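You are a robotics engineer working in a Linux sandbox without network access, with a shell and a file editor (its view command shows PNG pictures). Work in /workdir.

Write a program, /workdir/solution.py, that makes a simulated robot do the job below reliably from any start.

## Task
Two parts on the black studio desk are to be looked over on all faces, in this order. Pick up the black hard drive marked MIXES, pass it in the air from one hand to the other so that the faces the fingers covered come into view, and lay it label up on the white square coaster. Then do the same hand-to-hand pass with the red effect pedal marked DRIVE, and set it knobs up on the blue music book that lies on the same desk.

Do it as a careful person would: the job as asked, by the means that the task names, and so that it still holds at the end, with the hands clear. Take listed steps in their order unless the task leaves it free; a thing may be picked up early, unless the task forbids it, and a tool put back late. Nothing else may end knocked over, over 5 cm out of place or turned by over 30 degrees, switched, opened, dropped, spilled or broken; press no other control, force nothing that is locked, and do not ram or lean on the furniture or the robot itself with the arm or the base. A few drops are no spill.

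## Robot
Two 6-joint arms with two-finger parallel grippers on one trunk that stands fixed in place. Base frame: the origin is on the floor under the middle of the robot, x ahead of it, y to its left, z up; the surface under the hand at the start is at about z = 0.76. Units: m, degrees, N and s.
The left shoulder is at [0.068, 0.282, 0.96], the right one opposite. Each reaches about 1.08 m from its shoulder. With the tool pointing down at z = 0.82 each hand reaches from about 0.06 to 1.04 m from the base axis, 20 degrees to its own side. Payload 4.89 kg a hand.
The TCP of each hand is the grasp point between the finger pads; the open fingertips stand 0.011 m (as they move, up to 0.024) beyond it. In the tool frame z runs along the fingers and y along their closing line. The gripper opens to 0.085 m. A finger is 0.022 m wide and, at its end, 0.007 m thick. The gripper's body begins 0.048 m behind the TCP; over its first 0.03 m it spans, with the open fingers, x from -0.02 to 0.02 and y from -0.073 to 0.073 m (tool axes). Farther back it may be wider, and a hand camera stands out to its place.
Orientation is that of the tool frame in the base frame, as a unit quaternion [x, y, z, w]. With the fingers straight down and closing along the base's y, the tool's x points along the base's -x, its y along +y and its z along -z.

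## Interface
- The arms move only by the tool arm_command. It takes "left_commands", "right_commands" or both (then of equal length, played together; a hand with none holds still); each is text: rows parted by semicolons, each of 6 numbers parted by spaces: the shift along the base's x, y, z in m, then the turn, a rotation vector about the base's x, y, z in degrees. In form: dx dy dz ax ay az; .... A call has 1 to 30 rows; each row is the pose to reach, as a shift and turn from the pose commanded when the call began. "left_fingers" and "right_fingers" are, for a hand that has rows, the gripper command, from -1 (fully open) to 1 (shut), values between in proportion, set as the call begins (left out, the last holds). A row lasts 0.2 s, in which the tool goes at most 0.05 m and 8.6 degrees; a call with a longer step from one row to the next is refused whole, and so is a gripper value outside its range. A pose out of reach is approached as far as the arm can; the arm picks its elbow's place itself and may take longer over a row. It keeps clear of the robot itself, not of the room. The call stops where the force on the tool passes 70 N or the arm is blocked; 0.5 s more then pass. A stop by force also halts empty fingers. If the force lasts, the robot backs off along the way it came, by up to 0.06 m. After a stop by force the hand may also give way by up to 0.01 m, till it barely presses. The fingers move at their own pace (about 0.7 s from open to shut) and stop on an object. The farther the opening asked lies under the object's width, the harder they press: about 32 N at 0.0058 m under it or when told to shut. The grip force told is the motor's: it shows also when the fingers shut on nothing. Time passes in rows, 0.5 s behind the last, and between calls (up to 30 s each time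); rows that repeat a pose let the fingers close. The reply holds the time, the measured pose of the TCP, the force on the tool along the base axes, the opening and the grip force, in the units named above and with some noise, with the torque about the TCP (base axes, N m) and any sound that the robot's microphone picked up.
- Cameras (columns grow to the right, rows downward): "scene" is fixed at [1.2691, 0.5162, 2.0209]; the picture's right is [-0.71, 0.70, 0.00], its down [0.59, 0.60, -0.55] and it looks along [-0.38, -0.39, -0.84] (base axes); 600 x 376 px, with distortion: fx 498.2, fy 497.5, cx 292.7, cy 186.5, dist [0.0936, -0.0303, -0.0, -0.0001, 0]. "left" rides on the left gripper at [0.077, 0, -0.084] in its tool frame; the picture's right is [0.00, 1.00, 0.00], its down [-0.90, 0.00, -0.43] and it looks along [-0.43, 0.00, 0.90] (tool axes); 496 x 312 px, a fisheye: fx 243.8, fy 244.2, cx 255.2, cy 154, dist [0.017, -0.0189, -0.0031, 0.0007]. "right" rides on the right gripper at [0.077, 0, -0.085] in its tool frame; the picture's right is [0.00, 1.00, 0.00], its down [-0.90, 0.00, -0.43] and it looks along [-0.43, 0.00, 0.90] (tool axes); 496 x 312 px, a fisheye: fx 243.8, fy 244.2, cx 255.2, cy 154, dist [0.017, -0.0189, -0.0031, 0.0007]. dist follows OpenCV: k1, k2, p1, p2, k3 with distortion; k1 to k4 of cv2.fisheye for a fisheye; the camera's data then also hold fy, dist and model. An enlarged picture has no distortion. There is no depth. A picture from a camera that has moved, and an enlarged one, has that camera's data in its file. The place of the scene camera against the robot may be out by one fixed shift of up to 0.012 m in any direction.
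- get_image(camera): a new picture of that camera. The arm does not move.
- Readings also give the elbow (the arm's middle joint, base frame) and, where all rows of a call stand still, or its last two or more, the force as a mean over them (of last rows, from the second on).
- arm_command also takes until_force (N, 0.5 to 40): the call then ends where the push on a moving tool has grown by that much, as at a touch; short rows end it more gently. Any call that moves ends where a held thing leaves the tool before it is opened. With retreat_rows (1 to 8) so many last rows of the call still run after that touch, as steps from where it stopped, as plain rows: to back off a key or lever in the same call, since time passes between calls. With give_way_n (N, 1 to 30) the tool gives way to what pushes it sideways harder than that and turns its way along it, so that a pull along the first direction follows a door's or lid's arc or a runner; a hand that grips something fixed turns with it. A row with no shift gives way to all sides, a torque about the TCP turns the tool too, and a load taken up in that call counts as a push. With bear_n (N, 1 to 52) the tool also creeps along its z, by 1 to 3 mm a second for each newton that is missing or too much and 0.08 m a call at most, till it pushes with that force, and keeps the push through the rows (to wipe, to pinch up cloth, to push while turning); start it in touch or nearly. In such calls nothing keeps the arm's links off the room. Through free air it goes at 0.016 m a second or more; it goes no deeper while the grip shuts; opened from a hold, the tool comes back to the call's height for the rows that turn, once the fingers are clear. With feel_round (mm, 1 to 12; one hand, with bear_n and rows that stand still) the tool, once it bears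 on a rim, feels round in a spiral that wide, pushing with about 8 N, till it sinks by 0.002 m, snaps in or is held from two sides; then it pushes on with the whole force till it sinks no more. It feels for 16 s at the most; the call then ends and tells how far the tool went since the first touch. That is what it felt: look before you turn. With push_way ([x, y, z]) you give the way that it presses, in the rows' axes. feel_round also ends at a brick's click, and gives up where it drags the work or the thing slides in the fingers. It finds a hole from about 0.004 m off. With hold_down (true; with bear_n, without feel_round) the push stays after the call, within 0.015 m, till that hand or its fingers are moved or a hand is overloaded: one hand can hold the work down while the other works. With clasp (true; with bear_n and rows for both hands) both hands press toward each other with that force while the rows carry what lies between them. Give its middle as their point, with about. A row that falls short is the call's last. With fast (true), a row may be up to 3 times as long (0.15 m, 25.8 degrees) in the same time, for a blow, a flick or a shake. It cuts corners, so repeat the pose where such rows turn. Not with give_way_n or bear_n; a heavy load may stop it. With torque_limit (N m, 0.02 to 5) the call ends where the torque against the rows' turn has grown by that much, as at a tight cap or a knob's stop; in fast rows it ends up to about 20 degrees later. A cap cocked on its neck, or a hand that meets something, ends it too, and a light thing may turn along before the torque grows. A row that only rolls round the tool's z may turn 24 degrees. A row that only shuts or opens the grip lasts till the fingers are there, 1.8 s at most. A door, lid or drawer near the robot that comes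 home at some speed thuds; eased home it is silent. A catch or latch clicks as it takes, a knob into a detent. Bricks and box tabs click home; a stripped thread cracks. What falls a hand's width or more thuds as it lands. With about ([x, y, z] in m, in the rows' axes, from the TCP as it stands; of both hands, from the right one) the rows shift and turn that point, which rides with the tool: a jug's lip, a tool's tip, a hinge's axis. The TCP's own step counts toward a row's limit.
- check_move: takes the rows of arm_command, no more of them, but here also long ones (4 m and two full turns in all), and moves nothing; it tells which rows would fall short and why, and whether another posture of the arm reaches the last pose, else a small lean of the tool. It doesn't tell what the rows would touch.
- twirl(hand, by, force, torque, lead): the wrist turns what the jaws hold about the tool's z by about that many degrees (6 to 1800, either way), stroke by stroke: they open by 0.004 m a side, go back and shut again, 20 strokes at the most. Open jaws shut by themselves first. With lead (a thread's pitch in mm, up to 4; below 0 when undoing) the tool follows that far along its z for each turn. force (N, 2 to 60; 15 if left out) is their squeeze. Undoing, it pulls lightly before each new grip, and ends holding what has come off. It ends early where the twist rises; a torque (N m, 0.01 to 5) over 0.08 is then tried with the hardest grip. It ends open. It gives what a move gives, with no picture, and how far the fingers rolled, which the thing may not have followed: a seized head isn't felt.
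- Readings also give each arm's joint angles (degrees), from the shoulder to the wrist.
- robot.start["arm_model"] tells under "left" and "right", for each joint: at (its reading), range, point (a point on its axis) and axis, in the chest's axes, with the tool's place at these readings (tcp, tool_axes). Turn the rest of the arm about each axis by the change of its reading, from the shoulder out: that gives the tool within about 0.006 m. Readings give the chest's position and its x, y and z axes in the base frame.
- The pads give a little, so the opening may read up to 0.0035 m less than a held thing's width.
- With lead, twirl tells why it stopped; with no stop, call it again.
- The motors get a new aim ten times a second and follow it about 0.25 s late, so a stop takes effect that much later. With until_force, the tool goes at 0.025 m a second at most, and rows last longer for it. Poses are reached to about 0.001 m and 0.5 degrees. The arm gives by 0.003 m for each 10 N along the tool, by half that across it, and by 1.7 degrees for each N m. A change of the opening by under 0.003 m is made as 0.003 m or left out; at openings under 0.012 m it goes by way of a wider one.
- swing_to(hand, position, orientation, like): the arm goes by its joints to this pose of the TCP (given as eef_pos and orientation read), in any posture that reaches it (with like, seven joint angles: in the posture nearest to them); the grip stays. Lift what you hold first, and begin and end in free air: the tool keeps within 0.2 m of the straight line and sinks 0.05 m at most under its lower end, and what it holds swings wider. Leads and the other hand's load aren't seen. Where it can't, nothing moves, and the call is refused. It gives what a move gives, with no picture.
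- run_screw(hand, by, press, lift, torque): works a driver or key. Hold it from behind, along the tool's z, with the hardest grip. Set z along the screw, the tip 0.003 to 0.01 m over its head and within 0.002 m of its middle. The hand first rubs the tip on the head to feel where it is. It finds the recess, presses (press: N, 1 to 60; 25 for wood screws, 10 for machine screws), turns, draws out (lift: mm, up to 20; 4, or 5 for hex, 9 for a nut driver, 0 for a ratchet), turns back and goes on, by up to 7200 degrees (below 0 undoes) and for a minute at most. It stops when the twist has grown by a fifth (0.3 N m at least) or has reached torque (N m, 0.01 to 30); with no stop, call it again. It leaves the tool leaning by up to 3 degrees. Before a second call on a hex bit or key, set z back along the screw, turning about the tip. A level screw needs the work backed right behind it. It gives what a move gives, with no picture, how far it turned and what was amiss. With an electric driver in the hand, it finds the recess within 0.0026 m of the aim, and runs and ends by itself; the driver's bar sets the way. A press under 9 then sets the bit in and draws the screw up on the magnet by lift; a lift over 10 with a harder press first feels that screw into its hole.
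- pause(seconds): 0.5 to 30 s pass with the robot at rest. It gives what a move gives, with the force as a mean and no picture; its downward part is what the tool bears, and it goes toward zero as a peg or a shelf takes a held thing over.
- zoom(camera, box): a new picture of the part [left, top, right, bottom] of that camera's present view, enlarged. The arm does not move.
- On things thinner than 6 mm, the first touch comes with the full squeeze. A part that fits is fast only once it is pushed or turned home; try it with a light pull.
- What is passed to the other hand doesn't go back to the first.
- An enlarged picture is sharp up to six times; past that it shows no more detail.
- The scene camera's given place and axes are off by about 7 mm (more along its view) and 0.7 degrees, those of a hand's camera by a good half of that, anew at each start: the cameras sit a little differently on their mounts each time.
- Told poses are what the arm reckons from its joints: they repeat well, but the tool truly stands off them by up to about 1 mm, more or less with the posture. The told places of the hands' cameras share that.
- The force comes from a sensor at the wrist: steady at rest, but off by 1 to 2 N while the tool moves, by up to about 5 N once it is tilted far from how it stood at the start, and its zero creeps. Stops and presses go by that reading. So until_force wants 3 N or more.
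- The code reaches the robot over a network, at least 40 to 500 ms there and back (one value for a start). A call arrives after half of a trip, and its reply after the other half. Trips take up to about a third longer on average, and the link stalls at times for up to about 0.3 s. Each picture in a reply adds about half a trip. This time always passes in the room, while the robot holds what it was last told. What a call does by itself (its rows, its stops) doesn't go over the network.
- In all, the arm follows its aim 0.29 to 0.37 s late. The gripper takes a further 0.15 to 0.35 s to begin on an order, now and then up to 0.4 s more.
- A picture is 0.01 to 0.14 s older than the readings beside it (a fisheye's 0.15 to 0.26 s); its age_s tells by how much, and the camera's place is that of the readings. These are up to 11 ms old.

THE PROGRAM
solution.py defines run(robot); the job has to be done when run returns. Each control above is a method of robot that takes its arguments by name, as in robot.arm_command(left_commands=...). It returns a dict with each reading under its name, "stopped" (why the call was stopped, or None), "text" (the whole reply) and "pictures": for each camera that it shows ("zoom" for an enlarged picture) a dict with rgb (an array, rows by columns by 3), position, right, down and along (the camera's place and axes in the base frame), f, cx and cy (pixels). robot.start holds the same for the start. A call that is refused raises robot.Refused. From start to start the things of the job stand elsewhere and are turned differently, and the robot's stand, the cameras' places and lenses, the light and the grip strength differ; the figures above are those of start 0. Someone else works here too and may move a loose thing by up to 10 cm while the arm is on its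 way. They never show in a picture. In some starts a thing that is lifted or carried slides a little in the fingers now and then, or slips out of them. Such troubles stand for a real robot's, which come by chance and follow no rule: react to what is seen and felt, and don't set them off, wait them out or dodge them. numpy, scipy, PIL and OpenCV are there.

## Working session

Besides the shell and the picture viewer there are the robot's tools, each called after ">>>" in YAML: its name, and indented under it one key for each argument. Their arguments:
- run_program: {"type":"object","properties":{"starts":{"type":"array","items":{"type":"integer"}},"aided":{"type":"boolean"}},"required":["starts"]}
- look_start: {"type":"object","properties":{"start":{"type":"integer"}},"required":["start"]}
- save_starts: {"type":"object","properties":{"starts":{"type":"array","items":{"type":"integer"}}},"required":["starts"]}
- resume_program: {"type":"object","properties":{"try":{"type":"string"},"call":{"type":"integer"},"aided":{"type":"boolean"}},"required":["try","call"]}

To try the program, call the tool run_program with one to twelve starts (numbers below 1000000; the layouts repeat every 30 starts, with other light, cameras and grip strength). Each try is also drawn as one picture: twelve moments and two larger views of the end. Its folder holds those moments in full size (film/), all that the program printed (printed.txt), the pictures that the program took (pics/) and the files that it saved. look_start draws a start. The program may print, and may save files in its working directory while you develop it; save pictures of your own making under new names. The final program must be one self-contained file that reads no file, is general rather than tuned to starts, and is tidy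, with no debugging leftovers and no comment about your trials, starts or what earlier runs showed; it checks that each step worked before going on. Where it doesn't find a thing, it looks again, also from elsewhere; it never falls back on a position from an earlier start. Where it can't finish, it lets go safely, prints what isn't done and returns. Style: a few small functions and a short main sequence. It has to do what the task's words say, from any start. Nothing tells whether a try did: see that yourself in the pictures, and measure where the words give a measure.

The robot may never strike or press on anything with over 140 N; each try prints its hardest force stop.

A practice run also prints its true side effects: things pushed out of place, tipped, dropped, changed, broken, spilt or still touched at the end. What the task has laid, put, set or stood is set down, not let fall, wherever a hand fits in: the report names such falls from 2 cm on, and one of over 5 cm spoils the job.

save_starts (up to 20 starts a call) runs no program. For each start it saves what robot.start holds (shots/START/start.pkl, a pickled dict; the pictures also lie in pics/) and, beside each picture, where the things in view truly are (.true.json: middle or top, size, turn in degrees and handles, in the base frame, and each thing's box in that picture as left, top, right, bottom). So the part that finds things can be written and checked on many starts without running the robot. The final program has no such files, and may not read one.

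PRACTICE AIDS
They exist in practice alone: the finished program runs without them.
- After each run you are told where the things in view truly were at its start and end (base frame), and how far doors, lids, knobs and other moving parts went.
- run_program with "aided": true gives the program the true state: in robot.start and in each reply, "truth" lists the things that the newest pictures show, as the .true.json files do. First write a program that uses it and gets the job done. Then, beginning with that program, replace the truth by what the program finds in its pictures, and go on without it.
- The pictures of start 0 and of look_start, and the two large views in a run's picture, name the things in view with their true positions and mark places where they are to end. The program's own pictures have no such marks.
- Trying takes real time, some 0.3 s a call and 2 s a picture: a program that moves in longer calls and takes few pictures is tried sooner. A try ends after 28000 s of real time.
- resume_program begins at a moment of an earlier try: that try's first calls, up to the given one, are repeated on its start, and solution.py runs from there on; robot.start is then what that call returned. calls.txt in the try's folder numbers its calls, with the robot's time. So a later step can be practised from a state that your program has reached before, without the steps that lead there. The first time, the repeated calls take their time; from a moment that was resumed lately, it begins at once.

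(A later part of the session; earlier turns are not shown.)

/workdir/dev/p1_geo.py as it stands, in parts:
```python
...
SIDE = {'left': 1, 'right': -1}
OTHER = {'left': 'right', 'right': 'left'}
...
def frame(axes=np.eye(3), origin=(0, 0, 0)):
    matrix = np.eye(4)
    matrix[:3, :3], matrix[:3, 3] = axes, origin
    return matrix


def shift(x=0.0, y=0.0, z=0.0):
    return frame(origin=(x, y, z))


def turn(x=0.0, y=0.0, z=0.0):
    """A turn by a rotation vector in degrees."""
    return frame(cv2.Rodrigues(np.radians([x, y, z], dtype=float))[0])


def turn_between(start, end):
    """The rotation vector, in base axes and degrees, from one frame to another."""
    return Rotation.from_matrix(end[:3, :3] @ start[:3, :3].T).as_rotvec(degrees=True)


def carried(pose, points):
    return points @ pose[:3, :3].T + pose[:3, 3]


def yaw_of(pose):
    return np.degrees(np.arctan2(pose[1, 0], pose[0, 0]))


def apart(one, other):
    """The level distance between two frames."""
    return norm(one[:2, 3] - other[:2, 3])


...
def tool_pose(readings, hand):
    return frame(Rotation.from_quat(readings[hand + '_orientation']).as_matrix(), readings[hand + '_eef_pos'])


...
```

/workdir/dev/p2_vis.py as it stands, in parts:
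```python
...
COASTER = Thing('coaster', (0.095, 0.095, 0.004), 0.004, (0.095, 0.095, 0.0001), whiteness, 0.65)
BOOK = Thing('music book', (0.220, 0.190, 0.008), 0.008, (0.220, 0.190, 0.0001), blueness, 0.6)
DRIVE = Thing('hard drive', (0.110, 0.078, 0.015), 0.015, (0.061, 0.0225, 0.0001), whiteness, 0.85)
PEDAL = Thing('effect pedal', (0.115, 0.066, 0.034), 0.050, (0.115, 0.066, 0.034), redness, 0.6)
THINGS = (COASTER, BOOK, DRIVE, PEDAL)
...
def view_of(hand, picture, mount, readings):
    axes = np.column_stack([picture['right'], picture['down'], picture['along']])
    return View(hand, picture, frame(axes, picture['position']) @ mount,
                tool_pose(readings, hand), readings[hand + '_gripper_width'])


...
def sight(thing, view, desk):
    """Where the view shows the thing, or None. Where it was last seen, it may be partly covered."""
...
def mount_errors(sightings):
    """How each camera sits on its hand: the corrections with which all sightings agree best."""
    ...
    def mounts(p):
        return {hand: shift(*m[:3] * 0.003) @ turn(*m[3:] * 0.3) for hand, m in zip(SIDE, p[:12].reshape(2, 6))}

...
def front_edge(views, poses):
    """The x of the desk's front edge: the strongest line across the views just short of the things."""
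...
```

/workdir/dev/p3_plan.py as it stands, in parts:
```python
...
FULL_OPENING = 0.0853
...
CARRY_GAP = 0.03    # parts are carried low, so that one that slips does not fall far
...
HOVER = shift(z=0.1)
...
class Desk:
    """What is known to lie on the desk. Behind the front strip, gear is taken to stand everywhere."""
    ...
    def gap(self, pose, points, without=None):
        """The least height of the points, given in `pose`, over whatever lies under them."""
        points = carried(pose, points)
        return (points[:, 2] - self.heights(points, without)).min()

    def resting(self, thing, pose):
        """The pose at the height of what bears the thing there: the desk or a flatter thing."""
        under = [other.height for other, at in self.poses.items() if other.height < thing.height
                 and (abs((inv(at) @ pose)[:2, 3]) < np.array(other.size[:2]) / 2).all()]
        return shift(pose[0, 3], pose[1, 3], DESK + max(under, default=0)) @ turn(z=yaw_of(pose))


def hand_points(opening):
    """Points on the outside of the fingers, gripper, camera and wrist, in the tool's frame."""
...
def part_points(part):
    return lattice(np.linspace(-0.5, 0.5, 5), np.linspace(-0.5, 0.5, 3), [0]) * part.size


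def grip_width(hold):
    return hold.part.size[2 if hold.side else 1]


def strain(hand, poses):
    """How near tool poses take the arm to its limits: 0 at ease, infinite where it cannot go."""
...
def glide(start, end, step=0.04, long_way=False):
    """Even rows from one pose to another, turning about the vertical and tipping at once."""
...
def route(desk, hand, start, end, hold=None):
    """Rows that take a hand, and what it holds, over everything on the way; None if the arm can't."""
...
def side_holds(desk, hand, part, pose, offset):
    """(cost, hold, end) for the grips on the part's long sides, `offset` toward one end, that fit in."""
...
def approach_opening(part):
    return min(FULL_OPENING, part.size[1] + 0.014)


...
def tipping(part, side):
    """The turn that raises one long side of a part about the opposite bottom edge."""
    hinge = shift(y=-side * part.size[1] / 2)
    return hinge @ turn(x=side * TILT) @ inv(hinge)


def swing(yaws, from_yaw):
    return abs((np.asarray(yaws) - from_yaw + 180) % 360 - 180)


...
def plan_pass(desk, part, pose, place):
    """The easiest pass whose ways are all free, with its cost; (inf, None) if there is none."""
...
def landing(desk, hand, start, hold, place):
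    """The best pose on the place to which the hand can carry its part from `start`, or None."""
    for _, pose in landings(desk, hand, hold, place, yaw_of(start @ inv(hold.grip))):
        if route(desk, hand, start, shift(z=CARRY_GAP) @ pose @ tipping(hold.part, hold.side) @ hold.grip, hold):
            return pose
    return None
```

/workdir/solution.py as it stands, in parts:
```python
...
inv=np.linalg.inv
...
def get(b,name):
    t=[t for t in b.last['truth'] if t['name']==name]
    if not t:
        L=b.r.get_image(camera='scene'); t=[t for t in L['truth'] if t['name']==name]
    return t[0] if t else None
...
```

```bash
cd /workdir/dev && cat >> p3_plan.py <<'EOF'

def plan_push(desk, hand, part, place):
    """The best sideways push after which the part can be passed: (cost, hold, distance)."""
    pose, best = desk.poses[part], (np.inf, None, 0)
    holds = sorted(side_holds(desk, hand, part, pose, 0), key=lambda option: option[0])
    for way in (1, -1) if holds else ():
        hold = holds[0][1]
        points = np.vstack([carried(hold.grip, hand_points(approach_opening(part))), part_points(part) * 1.15])
        for distance in way * np.arange(0.02, 0.21, 0.02):
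            there = pose @ shift(y=distance)
            if (desk.gap(there, points, part) < -0.001 or there[0, 3] < desk.edge + 0.05
                    or strain(hand, HOVER @ there @ hold.grip) == np.inf):
                break
            cost = plan_pass(desk, part, there, place)[0] + 10 * abs(distance)
            if cost < best[0]:
                best = cost, hold, distance
    return best

EOF
cat > p4_act.py <<'EOF'

# ---------------------------------------------------------------- the robot

class Setback(Exception):
    """A step did not work out; the hands are cleared and the job goes on from what is seen."""


def upright(x, y, z, yaw=0):
    """A tool pose with the fingers straight down."""
    return shift(x, y, z) @ turn(z=yaw) @ turn(y=180)


def parking(hand):
    return upright(0.43, 0.46 * SIDE[hand], 1.02)


class Cell:
    """The robot with its latest readings, what it holds and what it knows of the desk."""

    def __init__(self, robot):
        self.robot, self.readings = robot, robot.start
        self.desk = Desk()
        self.mounts = {hand: np.eye(4) for hand in SIDE}
        self.holds = {}

    def pose(self, hand):
        return tool_pose(self.readings, hand)

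    def opening(self, hand):
        return self.readings[hand + '_gripper_width']

    def play(self, paths, openings=None, **limits):
        """Run the hands along their rows together. Tells why they were stopped, or None."""
        orders = {hand + '_fingers': float(np.clip(1 - 2 * opening / FULL_OPENING, -1, 1))
                  for hand, opening in (openings or {}).items()}
        count = max(map(len, paths.values()))
        for first in range(0, count, 30):
            for hand, path in paths.items():
                start = self.pose(hand)
                rows = (path + path[-1:] * count)[first:min(first + 30, count)]
                orders[hand + '_commands'] = ';'.join(
                    ' '.join(f'{value:.5f}' for value in [*row[:3, 3] - start[:3, 3], *turn_between(start, row)]) for row in rows)
            self.readings = self.robot.arm_command(**orders, **limits)
            if self.readings['stopped']:
                break
        return self.readings['stopped']

    def move(self, paths, openings=None):
        """Move through free air and make sure of arriving with whatever is held."""
        stopped = self.play({hand: path + path[-1:] for hand, path in paths.items()}, openings)
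        self.check_holds()
        for hand, path in paths.items():
            if stopped or norm(self.pose(hand)[:3, 3] - path[-1][:3, 3]) > 0.008 or norm(turn_between(self.pose(hand), path[-1])) > 4:
                raise Setback(f'the {hand} hand did not arrive: {stopped}')

    def way(self, hand, end, start=None):
        path = route(self.desk, hand, self.pose(hand) if start is None else start, end, self.holds.get(hand))
        if path is None:
            raise Setback(f'no way for the {hand} hand')
        return path

    def travel(self, ends, openings=None):
        self.move({hand: self.way(hand, end) for hand, end in ends.items()}, openings)

    def creep(self, hand, end, force=8, step=0.006):
        """Go slowly until the end or a touch. Tells how far short the hand stopped."""
        self.play({hand: glide(self.pose(hand), end, step)}, until_force=force)
        self.check_holds()
        return norm(self.pose(hand)[:3, 3] - end[:3, 3])

    def set_fingers(self, hand, opening):
        self.play({hand: [self.pose(hand)]}, {hand: opening})

    def grip(self, hand, hold):
        self.set_fingers(hand, grip_width(hold) - 0.015)
        self.holds[hand] = hold
        self.check_holds()

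    def release(self, hand, opening):
        del self.holds[hand]
        self.set_fingers(hand, opening)

    def check_holds(self):
        lost = {hand: hold for hand, hold in self.holds.items() if abs(self.opening(hand) - grip_width(hold)) > 0.006
                or 'left the tool' in (self.readings['stopped'] or '') and len(self.holds) == 1}
        for hand, hold in lost.items():
            del self.holds[hand]
            self.desk.poses[hold.part] = self.desk.resting(hold.part, self.pose(hand) @ inv(hold.grip))
        if lost:
            raise Setback(f'the {hold.part.name} is not in the {hand} hand')

    def views(self, hands):
        self.readings = self.robot.pause(seconds=0.5)
        self.check_holds()
        return [view_of(hand, self.robot.get_image(camera=hand)['pictures'][hand], self.mounts[hand], self.readings)
                for hand in hands]

    def look(self, hand, things=THINGS):
        """Note where a new picture shows the things; tells which it shows."""
        view, seen = self.views([hand])[0], []
        for thing in things:
            sighting = sight(thing, view, self.desk)
            if sighting:
                pose, before = sighting.pose, self.desk.poses.get(thing, sighting.pose)
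                self.desk.poses[thing] = pose @ turn(z=180 * (swing(yaw_of(pose), yaw_of(before)) > 90))
                seen.append(thing)
        return seen


# ---------------------------------------------------------------- steps

def lookout(hand, x, y, yaw=0):
    """A pose high over a spot on the desk, or as near to it as the arm gets at ease."""
    base = np.array([0.06, 0.42 * SIDE[hand]])
    way = np.array([x - 0.03, y]) - base
    return upright(*base + way * min(1, 0.8 / norm(way)), 1.03, yaw)


def survey(cell):
    """Look at the desk from several sides to find the things, the desk's edge and the cameras' seats."""
    views = [view_of(hand, cell.robot.start['pictures'][hand], np.eye(4), cell.robot.start) for hand in SIDE]
    for yaw, x in ((0, 0.78), (65, 0.72), (-65, 0.72)):
        cell.travel({'left': lookout('left', x, 0.2, yaw), 'right': lookout('right', x, -0.3, yaw)})
        views += cell.views(SIDE)
    sightings = [sighting for view in views for thing in THINGS if (sighting := sight(thing, view, cell.desk))]
    cell.mounts = mount_errors(sightings)
    views = [view._replace(camera=view.camera @ cell.mounts[view.hand]) for view in views]
    for thing, view, pose, _, _ in sorted(sightings, key=lambda sighting: sighting.share):
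        cell.desk.poses[thing] = cell.mounts and pose
    cell.desk.edge = front_edge(views, cell.desk.poses.values())
    cell.travel({hand: parking(hand) for hand in SIDE})


def find(cell, thing):
    """Look for a thing where it was last seen, and then all along the desk."""
    x = cell.desk.edge + 0.13
    last = [cell.desk.poses[thing][:2, 3]] if thing in cell.desk.poses else []
    spots = [(*spot, yaw) for spot in last for yaw in (0, 50)] + [(x + ahead, y, 0) for ahead in (0, 0.08) for y in (0.3, 0.05, -0.2, -0.45)]
    for x, y, yaw in spots:
        hand = 'left' if y > 0 else 'right'
        cell.travel({OTHER[hand]: parking(OTHER[hand]), hand: lookout(hand, x, y, yaw)}, {hand: FULL_OPENING})
        if thing in cell.look(hand):
            return
    raise Setback(f'the {thing.name} is not to be seen')


def straddle(cell, hand, hold):
    """Lower the open fingers round a part, looking again on the way down."""
    part, desk = hold.part, cell.desk
    planned = desk.poses[part]
    cell.travel({hand: HOVER @ planned @ hold.grip}, {hand: approach_opening(part)})
    for height in (part.height + 0.01, 0):
        if part not in cell.look(hand) or apart(desk.poses[part], planned) > 0.015 or swing(yaw_of(desk.poses[part]), yaw_of(planned)) > 8:
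            raise Setback(f'the {part.name} is no longer where it was')
        goal = desk.poses[part] @ hold.grip
        if desk.gap(goal, hand_points(approach_opening(part)), part) < 0:
            raise Setback(f'there is no room for the fingers at the {part.name}')
        above = shift(z=cell.pose(hand)[2, 3] - goal[2, 3]) @ goal
        cell.move({hand: glide(cell.pose(hand), above)})
        if cell.creep(hand, shift(z=height) @ goal) > 0.004:
            raise Setback(f'the fingers met something on the way down to the {part.name}')


def push_closer(cell, hand, hold, distance):
    """Slide a part sideways between open fingers, without taking hold of it."""
    part = hold.part
    cell.travel({OTHER[hand]: parking(OTHER[hand])})
    straddle(cell, hand, hold)
    pose, slack = cell.desk.poses[part], np.sign(distance) * (approach_opening(part) - part.size[1]) / 2
    cell.creep(hand, pose @ shift(y=distance + slack) @ hold.grip, force=15)
    cell.creep(hand, shift(*-slack * pose[:3, 1]) @ cell.pose(hand))
    cell.desk.poses[part] = cell.pose(hand) @ inv(hold.grip)
    cell.move({hand: glide(cell.pose(hand), HOVER @ cell.pose(hand))})


def choose_pass(cell, part, place):
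    """Plan the pass, first pushing the part nearer if it lies too far from the hand that should begin."""
    desk = cell.desk
    cost, plan = plan_pass(desk, part, desk.poses[part], place)
    if cost > 3.5:
        hand = 'left' if desk.poses[part][1, 3] > 0 else 'right'
        push_cost, hold, distance = plan_push(desk, hand, part, place)
        if push_cost + 1.5 < cost:
            push_closer(cell, hand, hold, distance)
            find(cell, part)
            _, plan = plan_pass(desk, part, desk.poses[part], place)
    if plan is None:
        raise Setback(f'no pass of the {part.name} is within reach')
    return plan


def pick_and_pass(cell, plan):
    """Pick the part up by its long sides and let the other hand take it by top and bottom."""
    giver, first, second, meeting = plan
    taker, take = OTHER[giver], meeting @ second.grip
    waiting = frame(take[:3, :3], parking(taker)[:3, 3] + (0.06, 0, -0.05))
    cell.travel({giver: parking(giver), taker: waiting}, {taker: grip_width(second) + 0.04})
    straddle(cell, giver, first)
    cell.grip(giver, first)
    carry = cell.way(giver, meeting @ first.grip)
    approach = cell.way(taker, take @ shift(z=-0.1)) + glide(take @ shift(z=-0.1), take @ shift(z=-0.035), 0.025)
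    cell.move({giver: carry, taker: [cell.pose(taker)] * max(0, len(carry) + 5 - len(approach)) + approach})
    if cell.creep(taker, cell.pose(giver) @ inv(first.grip) @ second.grip, force=6) > 0.008:
        raise Setback(f'the {taker} hand met the {first.part.name} on its way in')
    cell.grip(taker, second)
    cell.release(giver, approach_opening(first.part))
    cell.check_holds()
    return taker


def pick_again(cell, hand, part, place):
    """Take up by its long sides a part that has changed hands but does not yet lie right."""
    pose = cell.desk.poses[part]
    holds = [hold for _, hold, _ in sorted(side_holds(cell.desk, hand, part, pose, 0), key=lambda option: option[0])
             if landing(cell.desk, hand, pose @ hold.grip, hold, place) is not None]
    if not holds:
        return False
    cell.travel({OTHER[hand]: parking(OTHER[hand])})
    straddle(cell, hand, holds[0])
    cell.grip(hand, holds[0])
    return True


def carry_to(cell, hand, place):
    """Bring the held part over its place while the other hand leaves; tells the pose to set it down in."""
    hold, other = cell.holds[hand], OTHER[hand]
    leave = glide(cell.pose(other), cell.pose(other) @ shift(z=-0.07), 0.025) if hold.side else [cell.pose(other)]
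    wait, leave = [cell.pose(hand)] * (len(leave) + 1), leave + cell.way(other, parking(other), leave[-1])
    for _ in range(3):
        pose = landing(cell.desk, hand, cell.pose(hand), hold, place)
        if pose is None:
            raise Setback(f'the {hand} hand cannot reach the {place.name}')
        cell.move({other: leave, hand: wait + cell.way(hand, shift(z=CARRY_GAP) @ pose @ tipping(hold.part, hold.side) @ hold.grip)})
        if place not in cell.look(hand, [place]) and hold.side:
            raise Setback(f'the {place.name} is not under the {hold.part.name}')
        if apart(cell.desk.poses[place], pose) < 0.01:
            return shift(*(cell.desk.poses[place] - pose)[:2, 3]) @ pose
        wait, leave = [], leave[-1:]
    raise Setback(f'the {place.name} does not stay in one place')


def set_down(cell, hand, pose):
    """Lower the held part until it touches, let it settle flat and draw the hand away."""
    hold = cell.holds[hand]
    goal = pose @ tipping(hold.part, hold.side) @ hold.grip
    cell.move({hand: glide(cell.pose(hand), shift(z=0.012) @ goal, 0.015)})
    cell.creep(hand, shift(z=-0.008) @ goal, force=4, step=0.002)
    cell.desk.poses[hold.part] = pose
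    if hold.side:
        cell.release(hand, grip_width(hold) + 0.015)
        cell.set_fingers(hand, grip_width(hold) + 0.04)
        tool = cell.pose(hand)
        low = shift(z=pose[2, 3] + 0.002 - carried(tool, hand_points(cell.opening(hand)))[:8, 2].min()) @ tool
        out = shift(*0.03 * hold.side * pose[:3, 1]) @ low
        cell.move({hand: glide(tool, low, 0.003) + glide(low, out, 0.004) + glide(out, out @ shift(z=-0.04), 0.015)})
    else:
        cell.release(hand, approach_opening(hold.part))
    cell.move({hand: glide(cell.pose(hand), HOVER @ cell.pose(hand), 0.02)})


def clear_hands(cell):
    """After a setback: draw empty hands back, set down what is still held, and park."""
    if len(cell.holds) == 2:
        taker = next(hand for hand, hold in cell.holds.items() if hold.side)
        cell.release(taker, FULL_OPENING)
    for hand in sorted(SIDE, key=lambda hand: hand in cell.holds):
        if hand in cell.holds:
            hold = cell.holds[hand]
            pose = cell.desk.resting(hold.part, cell.pose(hand) @ inv(hold.grip))
            cell.travel({hand: shift(z=CARRY_GAP) @ pose @ tipping(hold.part, hold.side) @ hold.grip})
            set_down(cell, hand, pose)
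        cell.set_fingers(hand, FULL_OPENING)
        back = cell.pose(hand) @ shift(z=-0.06)
        cell.move({hand: glide(cell.pose(hand), back, 0.02) + cell.way(hand, parking(hand), back)})


class Job:
    """One part's way to its place, and how far it has got."""

    def __init__(self, part, place):
        self.part, self.place = part, place
        self.taker, self.laid = None, False

    def step(self, cell):
        """Look, then do what is still missing. Tells whether nothing was."""
        part, place = self.part, self.place
        find(cell, place)
        find(cell, part)
        if self.laid and apart(cell.desk.poses[part], cell.desk.poses[place]) < 0.012:
            return True
        self.laid = False
        if not (self.taker and pick_again(cell, self.taker, part, place)):
            self.taker = pick_and_pass(cell, choose_pass(cell, part, place))
        set_down(cell, self.taker, carry_to(cell, self.taker, place))
        self.laid = True
        return False

    def finish(self, cell, tries=14):
        upset = False
        for _ in range(tries):
            try:
                if upset:
                    clear_hands(cell)
                upset = False
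                if self.step(cell):
                    return True
            except (Setback, cell.robot.Refused) as setback:
                print(f'{self.part.name}: {setback}')
                upset = True
        return False


def run(robot):
    cell = Cell(robot)
    jobs = [Job(DRIVE, COASTER), Job(PEDAL, BOOK)]
    survey(cell)
    for job in jobs:
        if not job.finish(cell):
            print(f'Not done: the {job.part.name} does not lie on the {job.place.name}.')
    clear_hands(cell)
EOF
cat > p5_dev.py <<'EOF'


# ---- development only
import time as _time, traceback as _tb, inspect as _inspect
class _Spy:
    def __init__(s, robot):
        s._r = robot; s.start = robot.start; s.Refused = robot.Refused; s.n = 0; s.f = open('trace.txt', 'w')
    def __getattr__(s, name):
        fn = getattr(s._r, name)
        def call(**kw):
            who = '>'.join(f.function for f in reversed(_inspect.stack(0)[1:]) if f.function in globals() and f.function not in ('run', '_run') or f.function in ('creep', 'grip', 'release', 'look'))
            try:
                L = fn(**kw)
            except Exception as e:
                s.f.write('REFUSED %s %s %s\n' % (who, e, kw)); s.f.flush(); raise
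            s.n += 1
            o = '%d %s ' % (s.n, who)
            if 'left_eef_pos' in L:
                o += 't=%.1f ' % L['clock']
                for h in SIDE:
                    if h + '_commands' in kw:
                        o += '| %s n=%d %s w=%.4f g=%.0f F=%s ' % (h[0], kw[h + '_commands'].count(';') + 1, np.round(L[h + '_eef_pos'], 4).tolist(), L[h + '_gripper_width'], L[h + '_grip_force'], np.round(L[h + '_wrist_force']).astype(int).tolist())
                if L['stopped']: o += 'STOP ' + L['stopped'][:90]
                x = [l for l in L['text'].split('\n') if l and not l.startswith(('left', 'right', 'chest', 'clock'))]
                if x and not L['stopped']: o += 'EXTRA ' + ' '.join(x)[:150]
            else:
                o += name + ' ' + str(kw)
            for t in L.get('truth', []):
                if t['name'] in ('hard drive', 'effect pedal', 'blank coaster', 'music book'):
                    k = (t['centre'], t['yaw'], t['tilt'])
                    if _T.get(t['name']) != k: o += '\n      TRUE %s %s' % (t['name'], k)
                    _T[t['name']] = k
            s.f.write(o + '\n'); s.f.flush()
            return L
        return call
_T = {}
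_run = run
def _note(name, fmt):
    g = globals()[name]
    def w(*a, **k):
        r = g(*a, **k)
        t = fmt(r, *a)
        if t: _S.f.write('   # %s\n' % t)
        return r
    globals()[name] = w
_note('sight', lambda r, th, v, d: r and 'saw %s %s %.4f %.4f z%.3f yaw %.1f share %.2f' % (th.name, v.hand[0], *r.pose[:3, 3], yaw_of(r.pose), r.share))
_note('front_edge', lambda r, *a: 'edge %.3f' % r)
_note('mount_errors', lambda r, s: 'mounts %d %s' % (len(s), {h: (np.round(m[:3, 3] * 1000, 1).tolist(), np.round(turn_between(np.eye(4), m), 2).tolist()) for h, m in r.items()}))
_note('choose_pass', lambda p, *a: 'plan giver %s lean %.0f meet %s' % (p.giver, np.degrees(np.arccos(-p.first.grip[2, 2])), np.round(p.meeting[:3, 3], 3)))
def run(robot):
    global _S, print
    _S = _Spy(robot)
    _p = print
    def print(*a):
        _p('[%d]' % _S.n, *a); _S.f.write('!! %s\n' % ' '.join(map(str, a)))
    try:
        _run(_S)
    finally:
        _S.f.close()
EOF
cat > build.sh <<'EOF'
#!/bin/bash
cd /workdir/dev
cat p1_geo.py p2_vis.py p3_plan.py p4_act.py > ../solution.py
[ "$1" = final ] || cat p5_dev.py >> ../solution.py
python3 -m py_compile ../solution.py && wc -l ../solution.py
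EOF
chmod +x build.sh; ./build.sh
```

```text
843 ../solution.py
```

>>> run_program:
  starts: [10]
  aided: true

```text
start 10: the program ran to its end; ended at 294 s after 136 calls; force stops 0; side effects: none; picture: runs/007_start10/film.png
truly, at the start (base frame, m): hard drive middle [0.681, 0.096, 0.767], turned 56.0 degrees; blank coaster middle [0.699, 0.283, 0.762], turned 107.0 degrees; effect pedal middle [0.745, -0.102, 0.785], turned 28.0 degrees; music book middle [0.728, -0.433, 0.764], turned -125.0 degrees; mixer delete button middle [0.807, 0.479, 0.802], slid to -0.0 (shut 0.0, open 0.003); mixer export button middle [0.787, 0.507, 0.802], slid to -0.0 (shut 0.0, open 0.003); mixer click button middle [0.767, 0.536, 0.802], slid to -0.0 (shut 0.0, open 0.003); keyboard space button middle [0.916, 0.221, 0.781], slid to -0.0 (shut 0.0, open 0.003); mixer play button middle [0.842, 0.503, 0.802], slid to -0.0 (shut 0.0, open 0.003); mixer stop button middle [0.822, 0.532, 0.802], slid to -0.0 (shut 0.0, open 0.003); mixer main fader middle [0.754, 0.587, 0.808], slid to 0.025 (shut 0.0, open 0.05); mixer piano fader middle [0.711, 0.603, 0.808], slid to 0.0 (shut 0.0, open 0.05); mixer record button middle [0.802, 0.561, 0.802], slid to -0.0 (shut 0.0, open 0.003); keyboard enter button middle [0.891, 0.042, 0.781], slid to -0.0 (shut 0.0, open 0.003); computer keyboard middle [0.955, 0.175, 0.772], turned -98.0 degrees; mixer mic fader middle [0.69, 0.634, 0.808], slid to 0.0 (shut 0.0, open 0.05)
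truly, at the end (base frame, m): hard drive middle [0.694, 0.287, 0.771], turned 61.0 degrees; blank coaster middle [0.699, 0.283, 0.762], turned 107.0 degrees; effect pedal middle [0.728, -0.43, 0.793], turned 20.0 degrees; music book middle [0.728, -0.433, 0.764], turned -125.0 degrees; mixer delete button middle [0.807, 0.479, 0.802], slid to -0.0 (shut 0.0, open 0.003)
truly, parts that move: mixer delete button slides from 0 (shut) to 3 (open) mm: -0 at the start, -0 to -0 on the way, -0 at the end; mixer export button slides from 0 (shut) to 3 (open) mm: -0 at the start, -0 to -0 on the way, -0 at the end; mixer click button slides from 0 (shut) to 3 (open) mm: -0 at the start, -0 to -0 on the way, -0 at the end; keyboard space button slides from 0 (shut) to 3 (open) mm: -0 at the start, -0 to -0 on the way, -0 at the end; mixer play button slides from 0 (shut) to 3 (open) mm: -0 at the start, -0 to -0 on the way, -0 at the end; mixer stop button slides from 0 (shut) to 3 (open) mm: -0 at the start, -0 to -0 on the way, -0 at the end; mixer main fader slides from 0 (shut) to 50 (open) mm: 25 at the start, 25 to 25 on the way, 25 at the end; mixer piano fader slides from 0 (shut) to 50 (open) mm: 0 at the start, 0 to 0 on the way, 0 at the end
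[63] effect pedal: the effect pedal is no longer where it was
[91] effect pedal: the music book is not under the effect pedal
```

```bash
cd /workdir && ls runs/007_start10 && cut -c1-230 runs/007_start10/trace.txt | sed 's/Cell\.//g' | grep -v "# saw" | head -190
```

```text
calls.txt
film
film.png
pics
printed.txt
solution.py
trace.txt
1 survey t=2.0 | l n=6 [0.75, 0.2, 1.0299] w=0.0851 g=0 F=[0, 0, 0] | r n=6 [0.7505, -0.3003, 1.0294] w=0.0851 g=0 F=[0, 0, 0] 
      TRUE hard drive ([0.681, 0.096, 0.767], 56.0, 0)
      TRUE blank coaster ([0.699, 0.283, 0.762], 107.0, 0)
      TRUE effect pedal ([0.745, -0.102, 0.785], 28.0, 0)
      TRUE music book ([0.728, -0.433, 0.764], -125.0, 0)
2 survey t=3.4 
3 survey get_image {'camera': 'left'}
4 survey get_image {'camera': 'right'}
5 survey t=7.3 | l n=10 [0.6897, 0.2004, 1.0301] w=0.0851 g=0 F=[1, 0, 0] | r n=10 [0.6898, -0.2998, 1.0304] w=0.0851 g=0 F=[0, 0, 0] 
6 survey t=8.6 
7 survey get_image {'camera': 'left'}
8 survey get_image {'camera': 'right'}
9 survey t=14.3 | l n=19 [0.6902, 0.1997, 1.0301] w=0.0851 g=0 F=[0, 0, 0] | r n=19 [0.6897, -0.2998, 1.0303] w=0.0851 g=0 F=[0, 0, 0] 
10 survey t=15.6 
11 survey get_image {'camera': 'left'}
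12 survey get_image {'camera': 'right'}
   # mounts 21 {'left': ([-2.3, 0.6, 1.7], [0.13, 0.81, -0.21]), 'right': ([1.6, 1.0, -0.5], [0.59, -0.39, -0.31])}
   # edge 0.628
13 survey t=30.1 | l n=12 [0.4293, 0.4596, 1.0194] w=0.0851 g=0 F=[0, -1, 0] | r n=12 [0.4303, -0.4597, 1.02] w=0.0851 g=0 F=[0, 0, 1] 
14 find t=33.2 | l n=10 [0.669, 0.2809, 1.0305] w=0.0851 g=0 F=[0, 1, 0] | r n=10 [0.4299, -0.4607, 1.0197] w=0.0851 g=0 F=[0, 0, 0] 
15 find>look t=34.6 
16 find>look get_image {'camera': 'left'}
17 find t=38.9 | l n=7 [0.6512, 0.0966, 1.0305] w=0.0851 g=0 F=[0, 0, 0] | r n=7 [0.4298, -0.4597, 1.0201] w=0.0851 g=0 F=[0, 0, 0] 
18 find>look t=40.2 
19 find>look get_image {'camera': 'left'}
   # plan giver right lean 15 meet [0.758 0.047 0.811]
20 pick_and_pass t=46.0 | l n=13 [0.4899, 0.4599, 0.9699] w=0.0553 g=0 F=[-4, 1, 2] | r n=13 [0.4306, -0.4598, 1.02] w=0.0851 g=0 F=[0, 0, 0] 
21 pick_and_pass>straddle t=50.7 | r n=19 [0.6647, 0.0728, 0.8783] w=0.0851 g=0 F=[0, 0, 1] 
22 pick_and_pass>straddle>look t=52.0 
23 pick_and_pass>straddle>look get_image {'camera': 'right'}
24 pick_and_pass>straddle t=54.9 | r n=2 [0.6652, 0.0736, 0.8786] w=0.0851 g=0 F=[0, 0, 0] 
25 pick_and_pass>straddle>creep t=58.8 | r n=13 [0.6661, 0.0734, 0.8039] w=0.0851 g=0 F=[0, 0, 0] 
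26 pick_and_pass>straddle>look t=60.1 
27 pick_and_pass>straddle>look get_image {'camera': 'right'}
28 pick_and_pass>straddle t=63.1 | r n=2 [0.6654, 0.0757, 0.8038] w=0.0851 g=0 F=[0, 0, 0] 
29 pick_and_pass>straddle>creep t=65.1 | r n=5 [0.6662, 0.0751, 0.7785] w=0.0851 g=0 F=[0, 0, 0] 
30 pick_and_pass>grip t=66.6 | r n=1 [0.6661, 0.0751, 0.7786] w=0.0780 g=20 F=[-1, -2, 3] 
      TRUE hard drive ([0.68, 0.096, 0.768], 56.0, 0)
31 pick_and_pass t=70.7 | l n=16 [0.7139, 0.0937, 0.8581] w=0.0553 g=0 F=[-5, 1, 2] | r n=16 [0.7529, 0.0176, 0.827] w=0.0780 g=20 F=[0, 0, 0] 
      TRUE hard drive ([0.761, 0.043, 0.818], 59.0, 32)
32 pick_and_pass>creep t=73.0 | l n=6 [0.7395, 0.0779, 0.84] w=0.0553 g=0 F=[-4, 0, 2] 
33 pick_and_pass>grip t=75.2 | l n=1 [0.7394, 0.0778, 0.8401] w=0.0150 g=20 F=[-4, 1, 3] 
      TRUE hard drive ([0.76, 0.043, 0.817], 59.0, 32)
34 pick_and_pass>release t=76.5 | r n=1 [0.7531, 0.0179, 0.8271] w=0.0851 g=0 F=[1, 1, 2] 
      TRUE hard drive ([0.76, 0.043, 0.817], 60.0, 32)
35 carry_to t=81.7 | l n=21 [0.6852, 0.314, 0.8437] w=0.0147 g=20 F=[-4, 1, 1] | r n=21 [0.4296, -0.4603, 1.0197] w=0.0851 g=0 F=[0, 0, 1] 
      TRUE hard drive ([0.706, 0.279, 0.821], 60.0, 32)
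36 carry_to>look t=83.0 
37 carry_to>look get_image {'camera': 'left'}
38 set_down t=85.3 | l n=3 [0.6864, 0.3135, 0.8258] w=0.0147 g=20 F=[-5, 1, 1] 
      TRUE hard drive ([0.707, 0.279, 0.803], 60.0, 32)
39 set_down>creep t=88.2 | l n=11 [0.6858, 0.3132, 0.8131] w=0.0147 g=20 F=[-4, 1, 1] STOP stopped in row 10 (left hand): the force on the tool changed by as much as was asked; the 
      TRUE hard drive ([0.707, 0.279, 0.791], 60.0, 31)
40 set_down>release t=89.7 | l n=1 [0.6859, 0.3133, 0.8128] w=0.0297 g=1 F=[-5, 1, 2] 
      TRUE hard drive ([0.705, 0.28, 0.788], 59.0, 26)
41 set_down t=91.3 | l n=1 [0.6859, 0.3132, 0.8126] w=0.0549 g=0 F=[-4, 1, 2] 
      TRUE hard drive ([0.701, 0.283, 0.783], 60.0, 17)
42 set_down t=95.3 | l n=15 [0.6304, 0.3455, 0.8266] w=0.0549 g=0 F=[-4, 1, 2] 
      TRUE hard drive ([0.694, 0.287, 0.771], 61.0, 0)
43 set_down t=97.4 | l n=6 [0.6305, 0.3452, 0.9271] w=0.0549 g=0 F=[-4, 1, 2] 
44 find t=100.9 | l n=13 [0.6701, 0.2845, 1.0299] w=0.0851 g=0 F=[0, 0, 0] | r n=13 [0.4297, -0.4604, 1.0198] w=0.0851 g=0 F=[0, 0, 0] 
45 find>look t=102.3 
46 find>look get_image {'camera': 'left'}
47 find t=105.5 | l n=2 [0.6635, 0.287, 1.0297] w=0.0851 g=0 F=[0, 0, 1] | r n=2 [0.4303, -0.4594, 1.0198] w=0.0851 g=0 F=[0, 0, 0] 
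48 find>look t=106.8 
49 find>look get_image {'camera': 'left'}
50 find t=111.7 | l n=10 [0.4304, 0.46, 1.0202] w=0.0851 g=0 F=[0, -1, 0] | r n=10 [0.6958, -0.4215, 1.03] w=0.0851 g=0 F=[0, 0, 0] 
51 find>look t=113.0 
52 find>look get_image {'camera': 'right'}
53 find t=118.2 | l n=11 [0.43, 0.4605, 1.0203] w=0.0851 g=0 F=[0, -1, 0] | r n=11 [0.7146, -0.1001, 1.0305] w=0.0851 g=0 F=[0, 0, 0] 
54 find>look t=119.5 
55 find>look get_image {'camera': 'right'}
   # plan giver left lean 15 meet [ 0.757 -0.047  0.807]
56 pick_and_pass t=125.5 | l n=14 [0.4298, 0.4603, 1.0194] w=0.0851 g=0 F=[0, 0, 0] | r n=14 [0.4902, -0.4597, 0.9698] w=0.0745 g=0 F=[1, 0, 0] 
57 pick_and_pass>straddle t=130.4 | l n=20 [0.7321, -0.0782, 0.8894] w=0.0805 g=0 F=[-2, 0, 1] 
58 pick_and_pass>straddle>look t=131.7 
59 pick_and_pass>straddle>look get_image {'camera': 'left'}
60 pick_and_pass>straddle t=135.1 | l n=2 [0.7302, -0.0802, 0.8898] w=0.0805 g=0 F=[0, 0, 1] 
61 pick_and_pass>straddle>creep t=137.7 | l n=7 [0.7307, -0.0794, 0.8503] w=0.0805 g=0 F=[-1, 0, 2] 
      TRUE effect pedal ([0.679, -0.079, 0.785], 28.0, 0)
62 pick_and_pass>straddle>look t=139.0 
63 pick_and_pass>straddle>look get_image {'camera': 'left'}
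!! effect pedal: the effect pedal is no longer where it was
64 clear_hands t=142.0 | l n=1 [0.7307, -0.0794, 0.8503] w=0.0851 g=0 F=[-1, 0, 2] 
65 clear_hands t=147.3 | l n=22 [0.4296, 0.4601, 1.0195] w=0.0851 g=0 F=[0, 0, 0] 
66 clear_hands t=148.9 | r n=1 [0.4903, -0.4598, 0.9697] w=0.0851 g=0 F=[1, 0, 0] 
67 clear_hands t=153.2 | r n=17 [0.4304, -0.4602, 1.0205] w=0.0851 g=0 F=[0, 0, 0] 
68 find t=155.9 | l n=9 [0.4301, 0.4603, 1.0204] w=0.0851 g=0 F=[0, 0, 0] | r n=9 [0.6961, -0.4204, 1.0293] w=0.0851 g=0 F=[0, 0, 1] 
69 find>look t=157.3 
70 find>look get_image {'camera': 'right'}
71 find t=162.2 | l n=11 [0.4301, 0.4605, 1.0203] w=0.0851 g=0 F=[0, 0, 0] | r n=11 [0.6493, -0.0764, 1.0304] w=0.0851 g=0 F=[0, 0, 0] 
72 find>look t=163.6 
73 find>look get_image {'camera': 'right'}
   # plan giver left lean 15 meet [ 0.757 -0.047  0.807]
74 pick_and_pass t=169.1 | l n=13 [0.4298, 0.4599, 1.0199] w=0.0851 g=0 F=[0, -1, 0] | r n=13 [0.49, -0.4595, 0.9704] w=0.0745 g=0 F=[1, -1, 0] 
75 pick_and_pass>straddle t=173.7 | l n=18 [0.6656, -0.0545, 0.8894] w=0.0805 g=0 F=[-1, 0, 1] 
76 pick_and_pass>straddle>look t=175.0 
77 pick_and_pass>straddle>look get_image {'camera': 'left'}
78 pick_and_pass>straddle t=178.1 | l n=2 [0.6653, -0.0565, 0.8894] w=0.0805 g=0 F=[-1, 0, 1] 
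79 pick_and_pass>straddle>creep t=180.6 | l n=7 [0.6655, -0.0566, 0.8503] w=0.0805 g=0 F=[-1, 0, 2] 
80 pick_and_pass>straddle>look t=181.9 
81 pick_and_pass>straddle>look get_image {'camera': 'left'}
82 pick_and_pass>straddle t=185.0 | l n=2 [0.666, -0.0571, 0.8495] w=0.0805 g=0 F=[-1, 0, 1] 
83 pick_and_pass>straddle>creep t=188.4 | l n=10 [0.666, -0.057, 0.7905] w=0.0805 g=0 F=[0, 0, 2] 
84 pick_and_pass>grip t=190.1 | l n=1 [0.6658, -0.057, 0.7908] w=0.0661 g=20 F=[-2, 1, 2] 
      TRUE effect pedal ([0.678, -0.08, 0.785], 28.0, 0)
85 pick_and_pass t=194.4 | l n=17 [0.7565, -0.0152, 0.8325] w=0.0661 g=20 F=[-1, 1, 0] | r n=17 [0.7225, -0.0888, 0.8585] w=0.0745 g=0 F=[1, -1, 0] 
      TRUE effect pedal ([0.767, -0.039, 0.827], 29.0, 32)
86 pick_and_pass>creep t=196.7 | r n=6 [0.747, -0.0732, 0.8408] w=0.0745 g=0 F=[1, 0, 0] 
      TRUE effect pedal ([0.766, -0.039, 0.827], 29.0, 32)
87 pick_and_pass>grip t=198.7 | r n=1 [0.7473, -0.0736, 0.8406] w=0.0360 g=19 F=[2, -1, 0] 
88 pick_and_pass>release t=200.2 | l n=1 [0.7565, -0.015, 0.8325] w=0.0794 g=0 F=[-1, 0, 2] 
89 carry_to t=205.4 | l n=21 [0.4293, 0.4597, 1.0198] w=0.0794 g=0 F=[1, -1, 0] | r n=21 [0.7157, -0.4431, 0.8495] w=0.0360 g=20 F=[1, 0, -3] 
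      TRUE effect pedal ([0.741, -0.412, 0.837], 20.0, 32)
90 carry_to>look t=206.7 
91 carry_to>look get_image {'camera': 'right'}
!! effect pedal: the music book is not under the effect pedal
92 clear_hands t=209.1 | l n=1 [0.4296, 0.4596, 1.0199] w=0.0851 g=0 F=[0, -1, 0] 
      TRUE effect pedal ([0.74, -0.412, 0.837], 20.0, 32)
93 clear_hands t=211.3 | l n=6 [0.4306, 0.4604, 1.0198] w=0.0851 g=0 F=[0, 0, 0] 
94 clear_hands t=212.6 | r n=2 [0.7204, -0.4414, 0.8482] w=0.0360 g=20 F=[0, -1, -3] 
      TRUE effect pedal ([0.745, -0.41, 0.835], 20.0, 32)
95 clear_hands>set_down t=214.2 | r n=3 [0.7203, -0.4407, 0.8313] w=0.0360 g=20 F=[1, 0, -3] 
      TRUE effect pedal ([0.745, -0.41, 0.818], 20.0, 32)
96 clear_hands>set_down>creep t=216.8 | r n=11 [0.7203, -0.4414, 0.8199] w=0.0360 g=20 F=[1, 0, -3] STOP stopped in row 9 (right hand): the force on the tool changed by as much as was asked; the 
      TRUE effect pedal ([0.745, -0.41, 0.807], 20.0, 32)
97 clear_hands>set_down>release t=218.3 | r n=1 [0.7204, -0.4415, 0.8199] w=0.0486 g=0 F=[1, 0, -1] 
      TRUE effect pedal ([0.742, -0.412, 0.805], 20.0, 26)
98 clear_hands>set_down t=220.1 | r n=1 [0.7204, -0.4415, 0.8196] w=0.0738 g=0 F=[1, 0, -1] 
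      TRUE effect pedal ([0.734, -0.414, 0.801], 19.0, 16)
99 clear_hands>set_down t=223.8 | r n=14 [0.6602, -0.4629, 0.8364] w=0.0735 g=0 F=[1, -1, -1] 
      TRUE effect pedal ([0.728, -0.416, 0.793], 19.0, 0)
100 clear_hands>set_down t=226.0 | r n=6 [0.6602, -0.4626, 0.9365] w=0.0735 g=0 F=[1, -1, -1] 
101 clear_hands t=227.5 | r n=1 [0.6602, -0.4626, 0.9364] w=0.0851 g=0 F=[1, -1, -1] 
102 clear_hands t=232.0 | r n=18 [0.4307, -0.4607, 1.0205] w=0.0851 g=0 F=[0, 0, 0] 
103 find t=234.8 | l n=9 [0.4302, 0.4604, 1.02] w=0.0851 g=0 F=[0, 0, 1] | r n=9 [0.6935, -0.4197, 1.0297] w=0.0851 g=0 F=[-1, 0, 0] 
104 find>look t=236.1 
105 find>look get_image {'camera': 'right'}
106 find t=239.2 | l n=2 [0.4295, 0.4595, 1.0198] w=0.0851 g=0 F=[0, 0, 1] | r n=2 [0.6997, -0.4175, 1.0298] w=0.0851 g=0 F=[0, 0, 0] 
107 find>look t=240.5 
108 find>look get_image {'camera': 'right'}
109 pick_again t=243.8 | l n=2 [0.4303, 0.4606, 1.0198] w=0.0851 g=0 F=[0, 0, 0] 
110 pick_again>straddle t=246.9 | r n=11 [0.7301, -0.4165, 0.8956] w=0.0805 g=0 F=[0, 0, 0] 
111 pick_again>straddle>look t=248.2 
112 pick_again>straddle>look get_image {'camera': 'right'}
113 pick_again>straddle t=251.4 | r n=2 [0.7298, -0.4189, 0.8959] w=0.0805 g=0 F=[0, 0, 0] 
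114 pick_again>straddle>creep t=253.9 | r n=7 [0.7304, -0.4192, 0.8556] w=0.0805 g=0 F=[0, 0, 0] 
115 pick_again>straddle>look t=255.3 
116 pick_again>straddle>look get_image {'camera': 'right'}
117 pick_again>straddle t=258.4 | r n=2 [0.7306, -0.4192, 0.8556] w=0.0805 g=0 F=[0, 0, 0] 
118 pick_again>straddle>creep t=261.8 | r n=10 [0.7293, -0.4194, 0.7953] w=0.0805 g=0 F=[0, 0, 0] 
119 pick_again>grip t=263.3 | r n=1 [0.7292, -0.4194, 0.7953] w=0.0661 g=20 F=[0, 0, 0] 
120 carry_to t=265.4 | l n=6 [0.4302, 0.4593, 1.0207] w=0.0851 g=0 F=[0, 0, 0] | r n=6 [0.7295, -0.4335, 0.8259] w=0.0661 g=20 F=[-1, 0, -2] 
      TRUE effect pedal ([0.729, -0.43, 0.824], 20.0, 0)
121 carry_to>look t=266.7 
122 carry_to>look get_image {'camera': 'right'}
123 set_down t=269.3 | r n=3 [0.7296, -0.4334, 0.8075] w=0.0661 g=20 F=[0, 0, -2] 
      TRUE effect pedal ([0.728, -0.43, 0.805], 20.0, 0)
124 set_down>creep t=271.9 | r n=10 [0.7292, -0.433, 0.7953] w=0.0661 g=20 F=[0, 0, -2] STOP stopped in row 9 (right hand): the force on the tool changed by as much as was asked; the 
      TRUE effect pedal ([0.728, -0.43, 0.793], 20.0, 0)
125 set_down>release t=273.4 | r n=1 [0.7292, -0.433, 0.7954] w=0.0794 g=0 F=[0, 0, 0] 
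126 set_down t=275.5 | r n=6 [0.7288, -0.4331, 0.8955] w=0.0794 g=0 F=[0, 0, 0] 
127 find t=278.7 | l n=11 [0.4293, 0.4599, 1.0195] w=0.0851 g=0 F=[0, -1, 0] | r n=11 [0.6996, -0.4334, 1.0294] w=0.0851 g=0 F=[0, 0, 0] 
128 find>look t=280.0 
129 find>look get_image {'camera': 'right'}
130 find t=283.1 | l n=2 [0.431, 0.4601, 1.0206] w=0.0851 g=0 F=[-1, 0, 0] | r n=2 [0.6993, -0.4306, 1.0305] w=0.0851 g=0 F=[0, 0, 0] 
131 find>look t=284.4 
132 find>look get_image {'camera': 'right'}
133 clear_hands t=287.2 | l n=1 [0.431, 0.4601, 1.0206] w=0.0851 g=0 F=[0, 0, 0] 
134 clear_hands t=289.4 | l n=6 [0.4295, 0.4599, 1.0202] w=0.0851 g=0 F=[0, 0, 1] 
135 clear_hands t=290.6 | r n=1 [0.6993, -0.4306, 1.0305] w=0.0851 g=0 F=[0, 0, 0] 
136 clear_hands t=293.9 | r n=12 [0.4307, -0.4601, 1.0199] w=0.0851 g=0 F=[0, 0, 0] 
```

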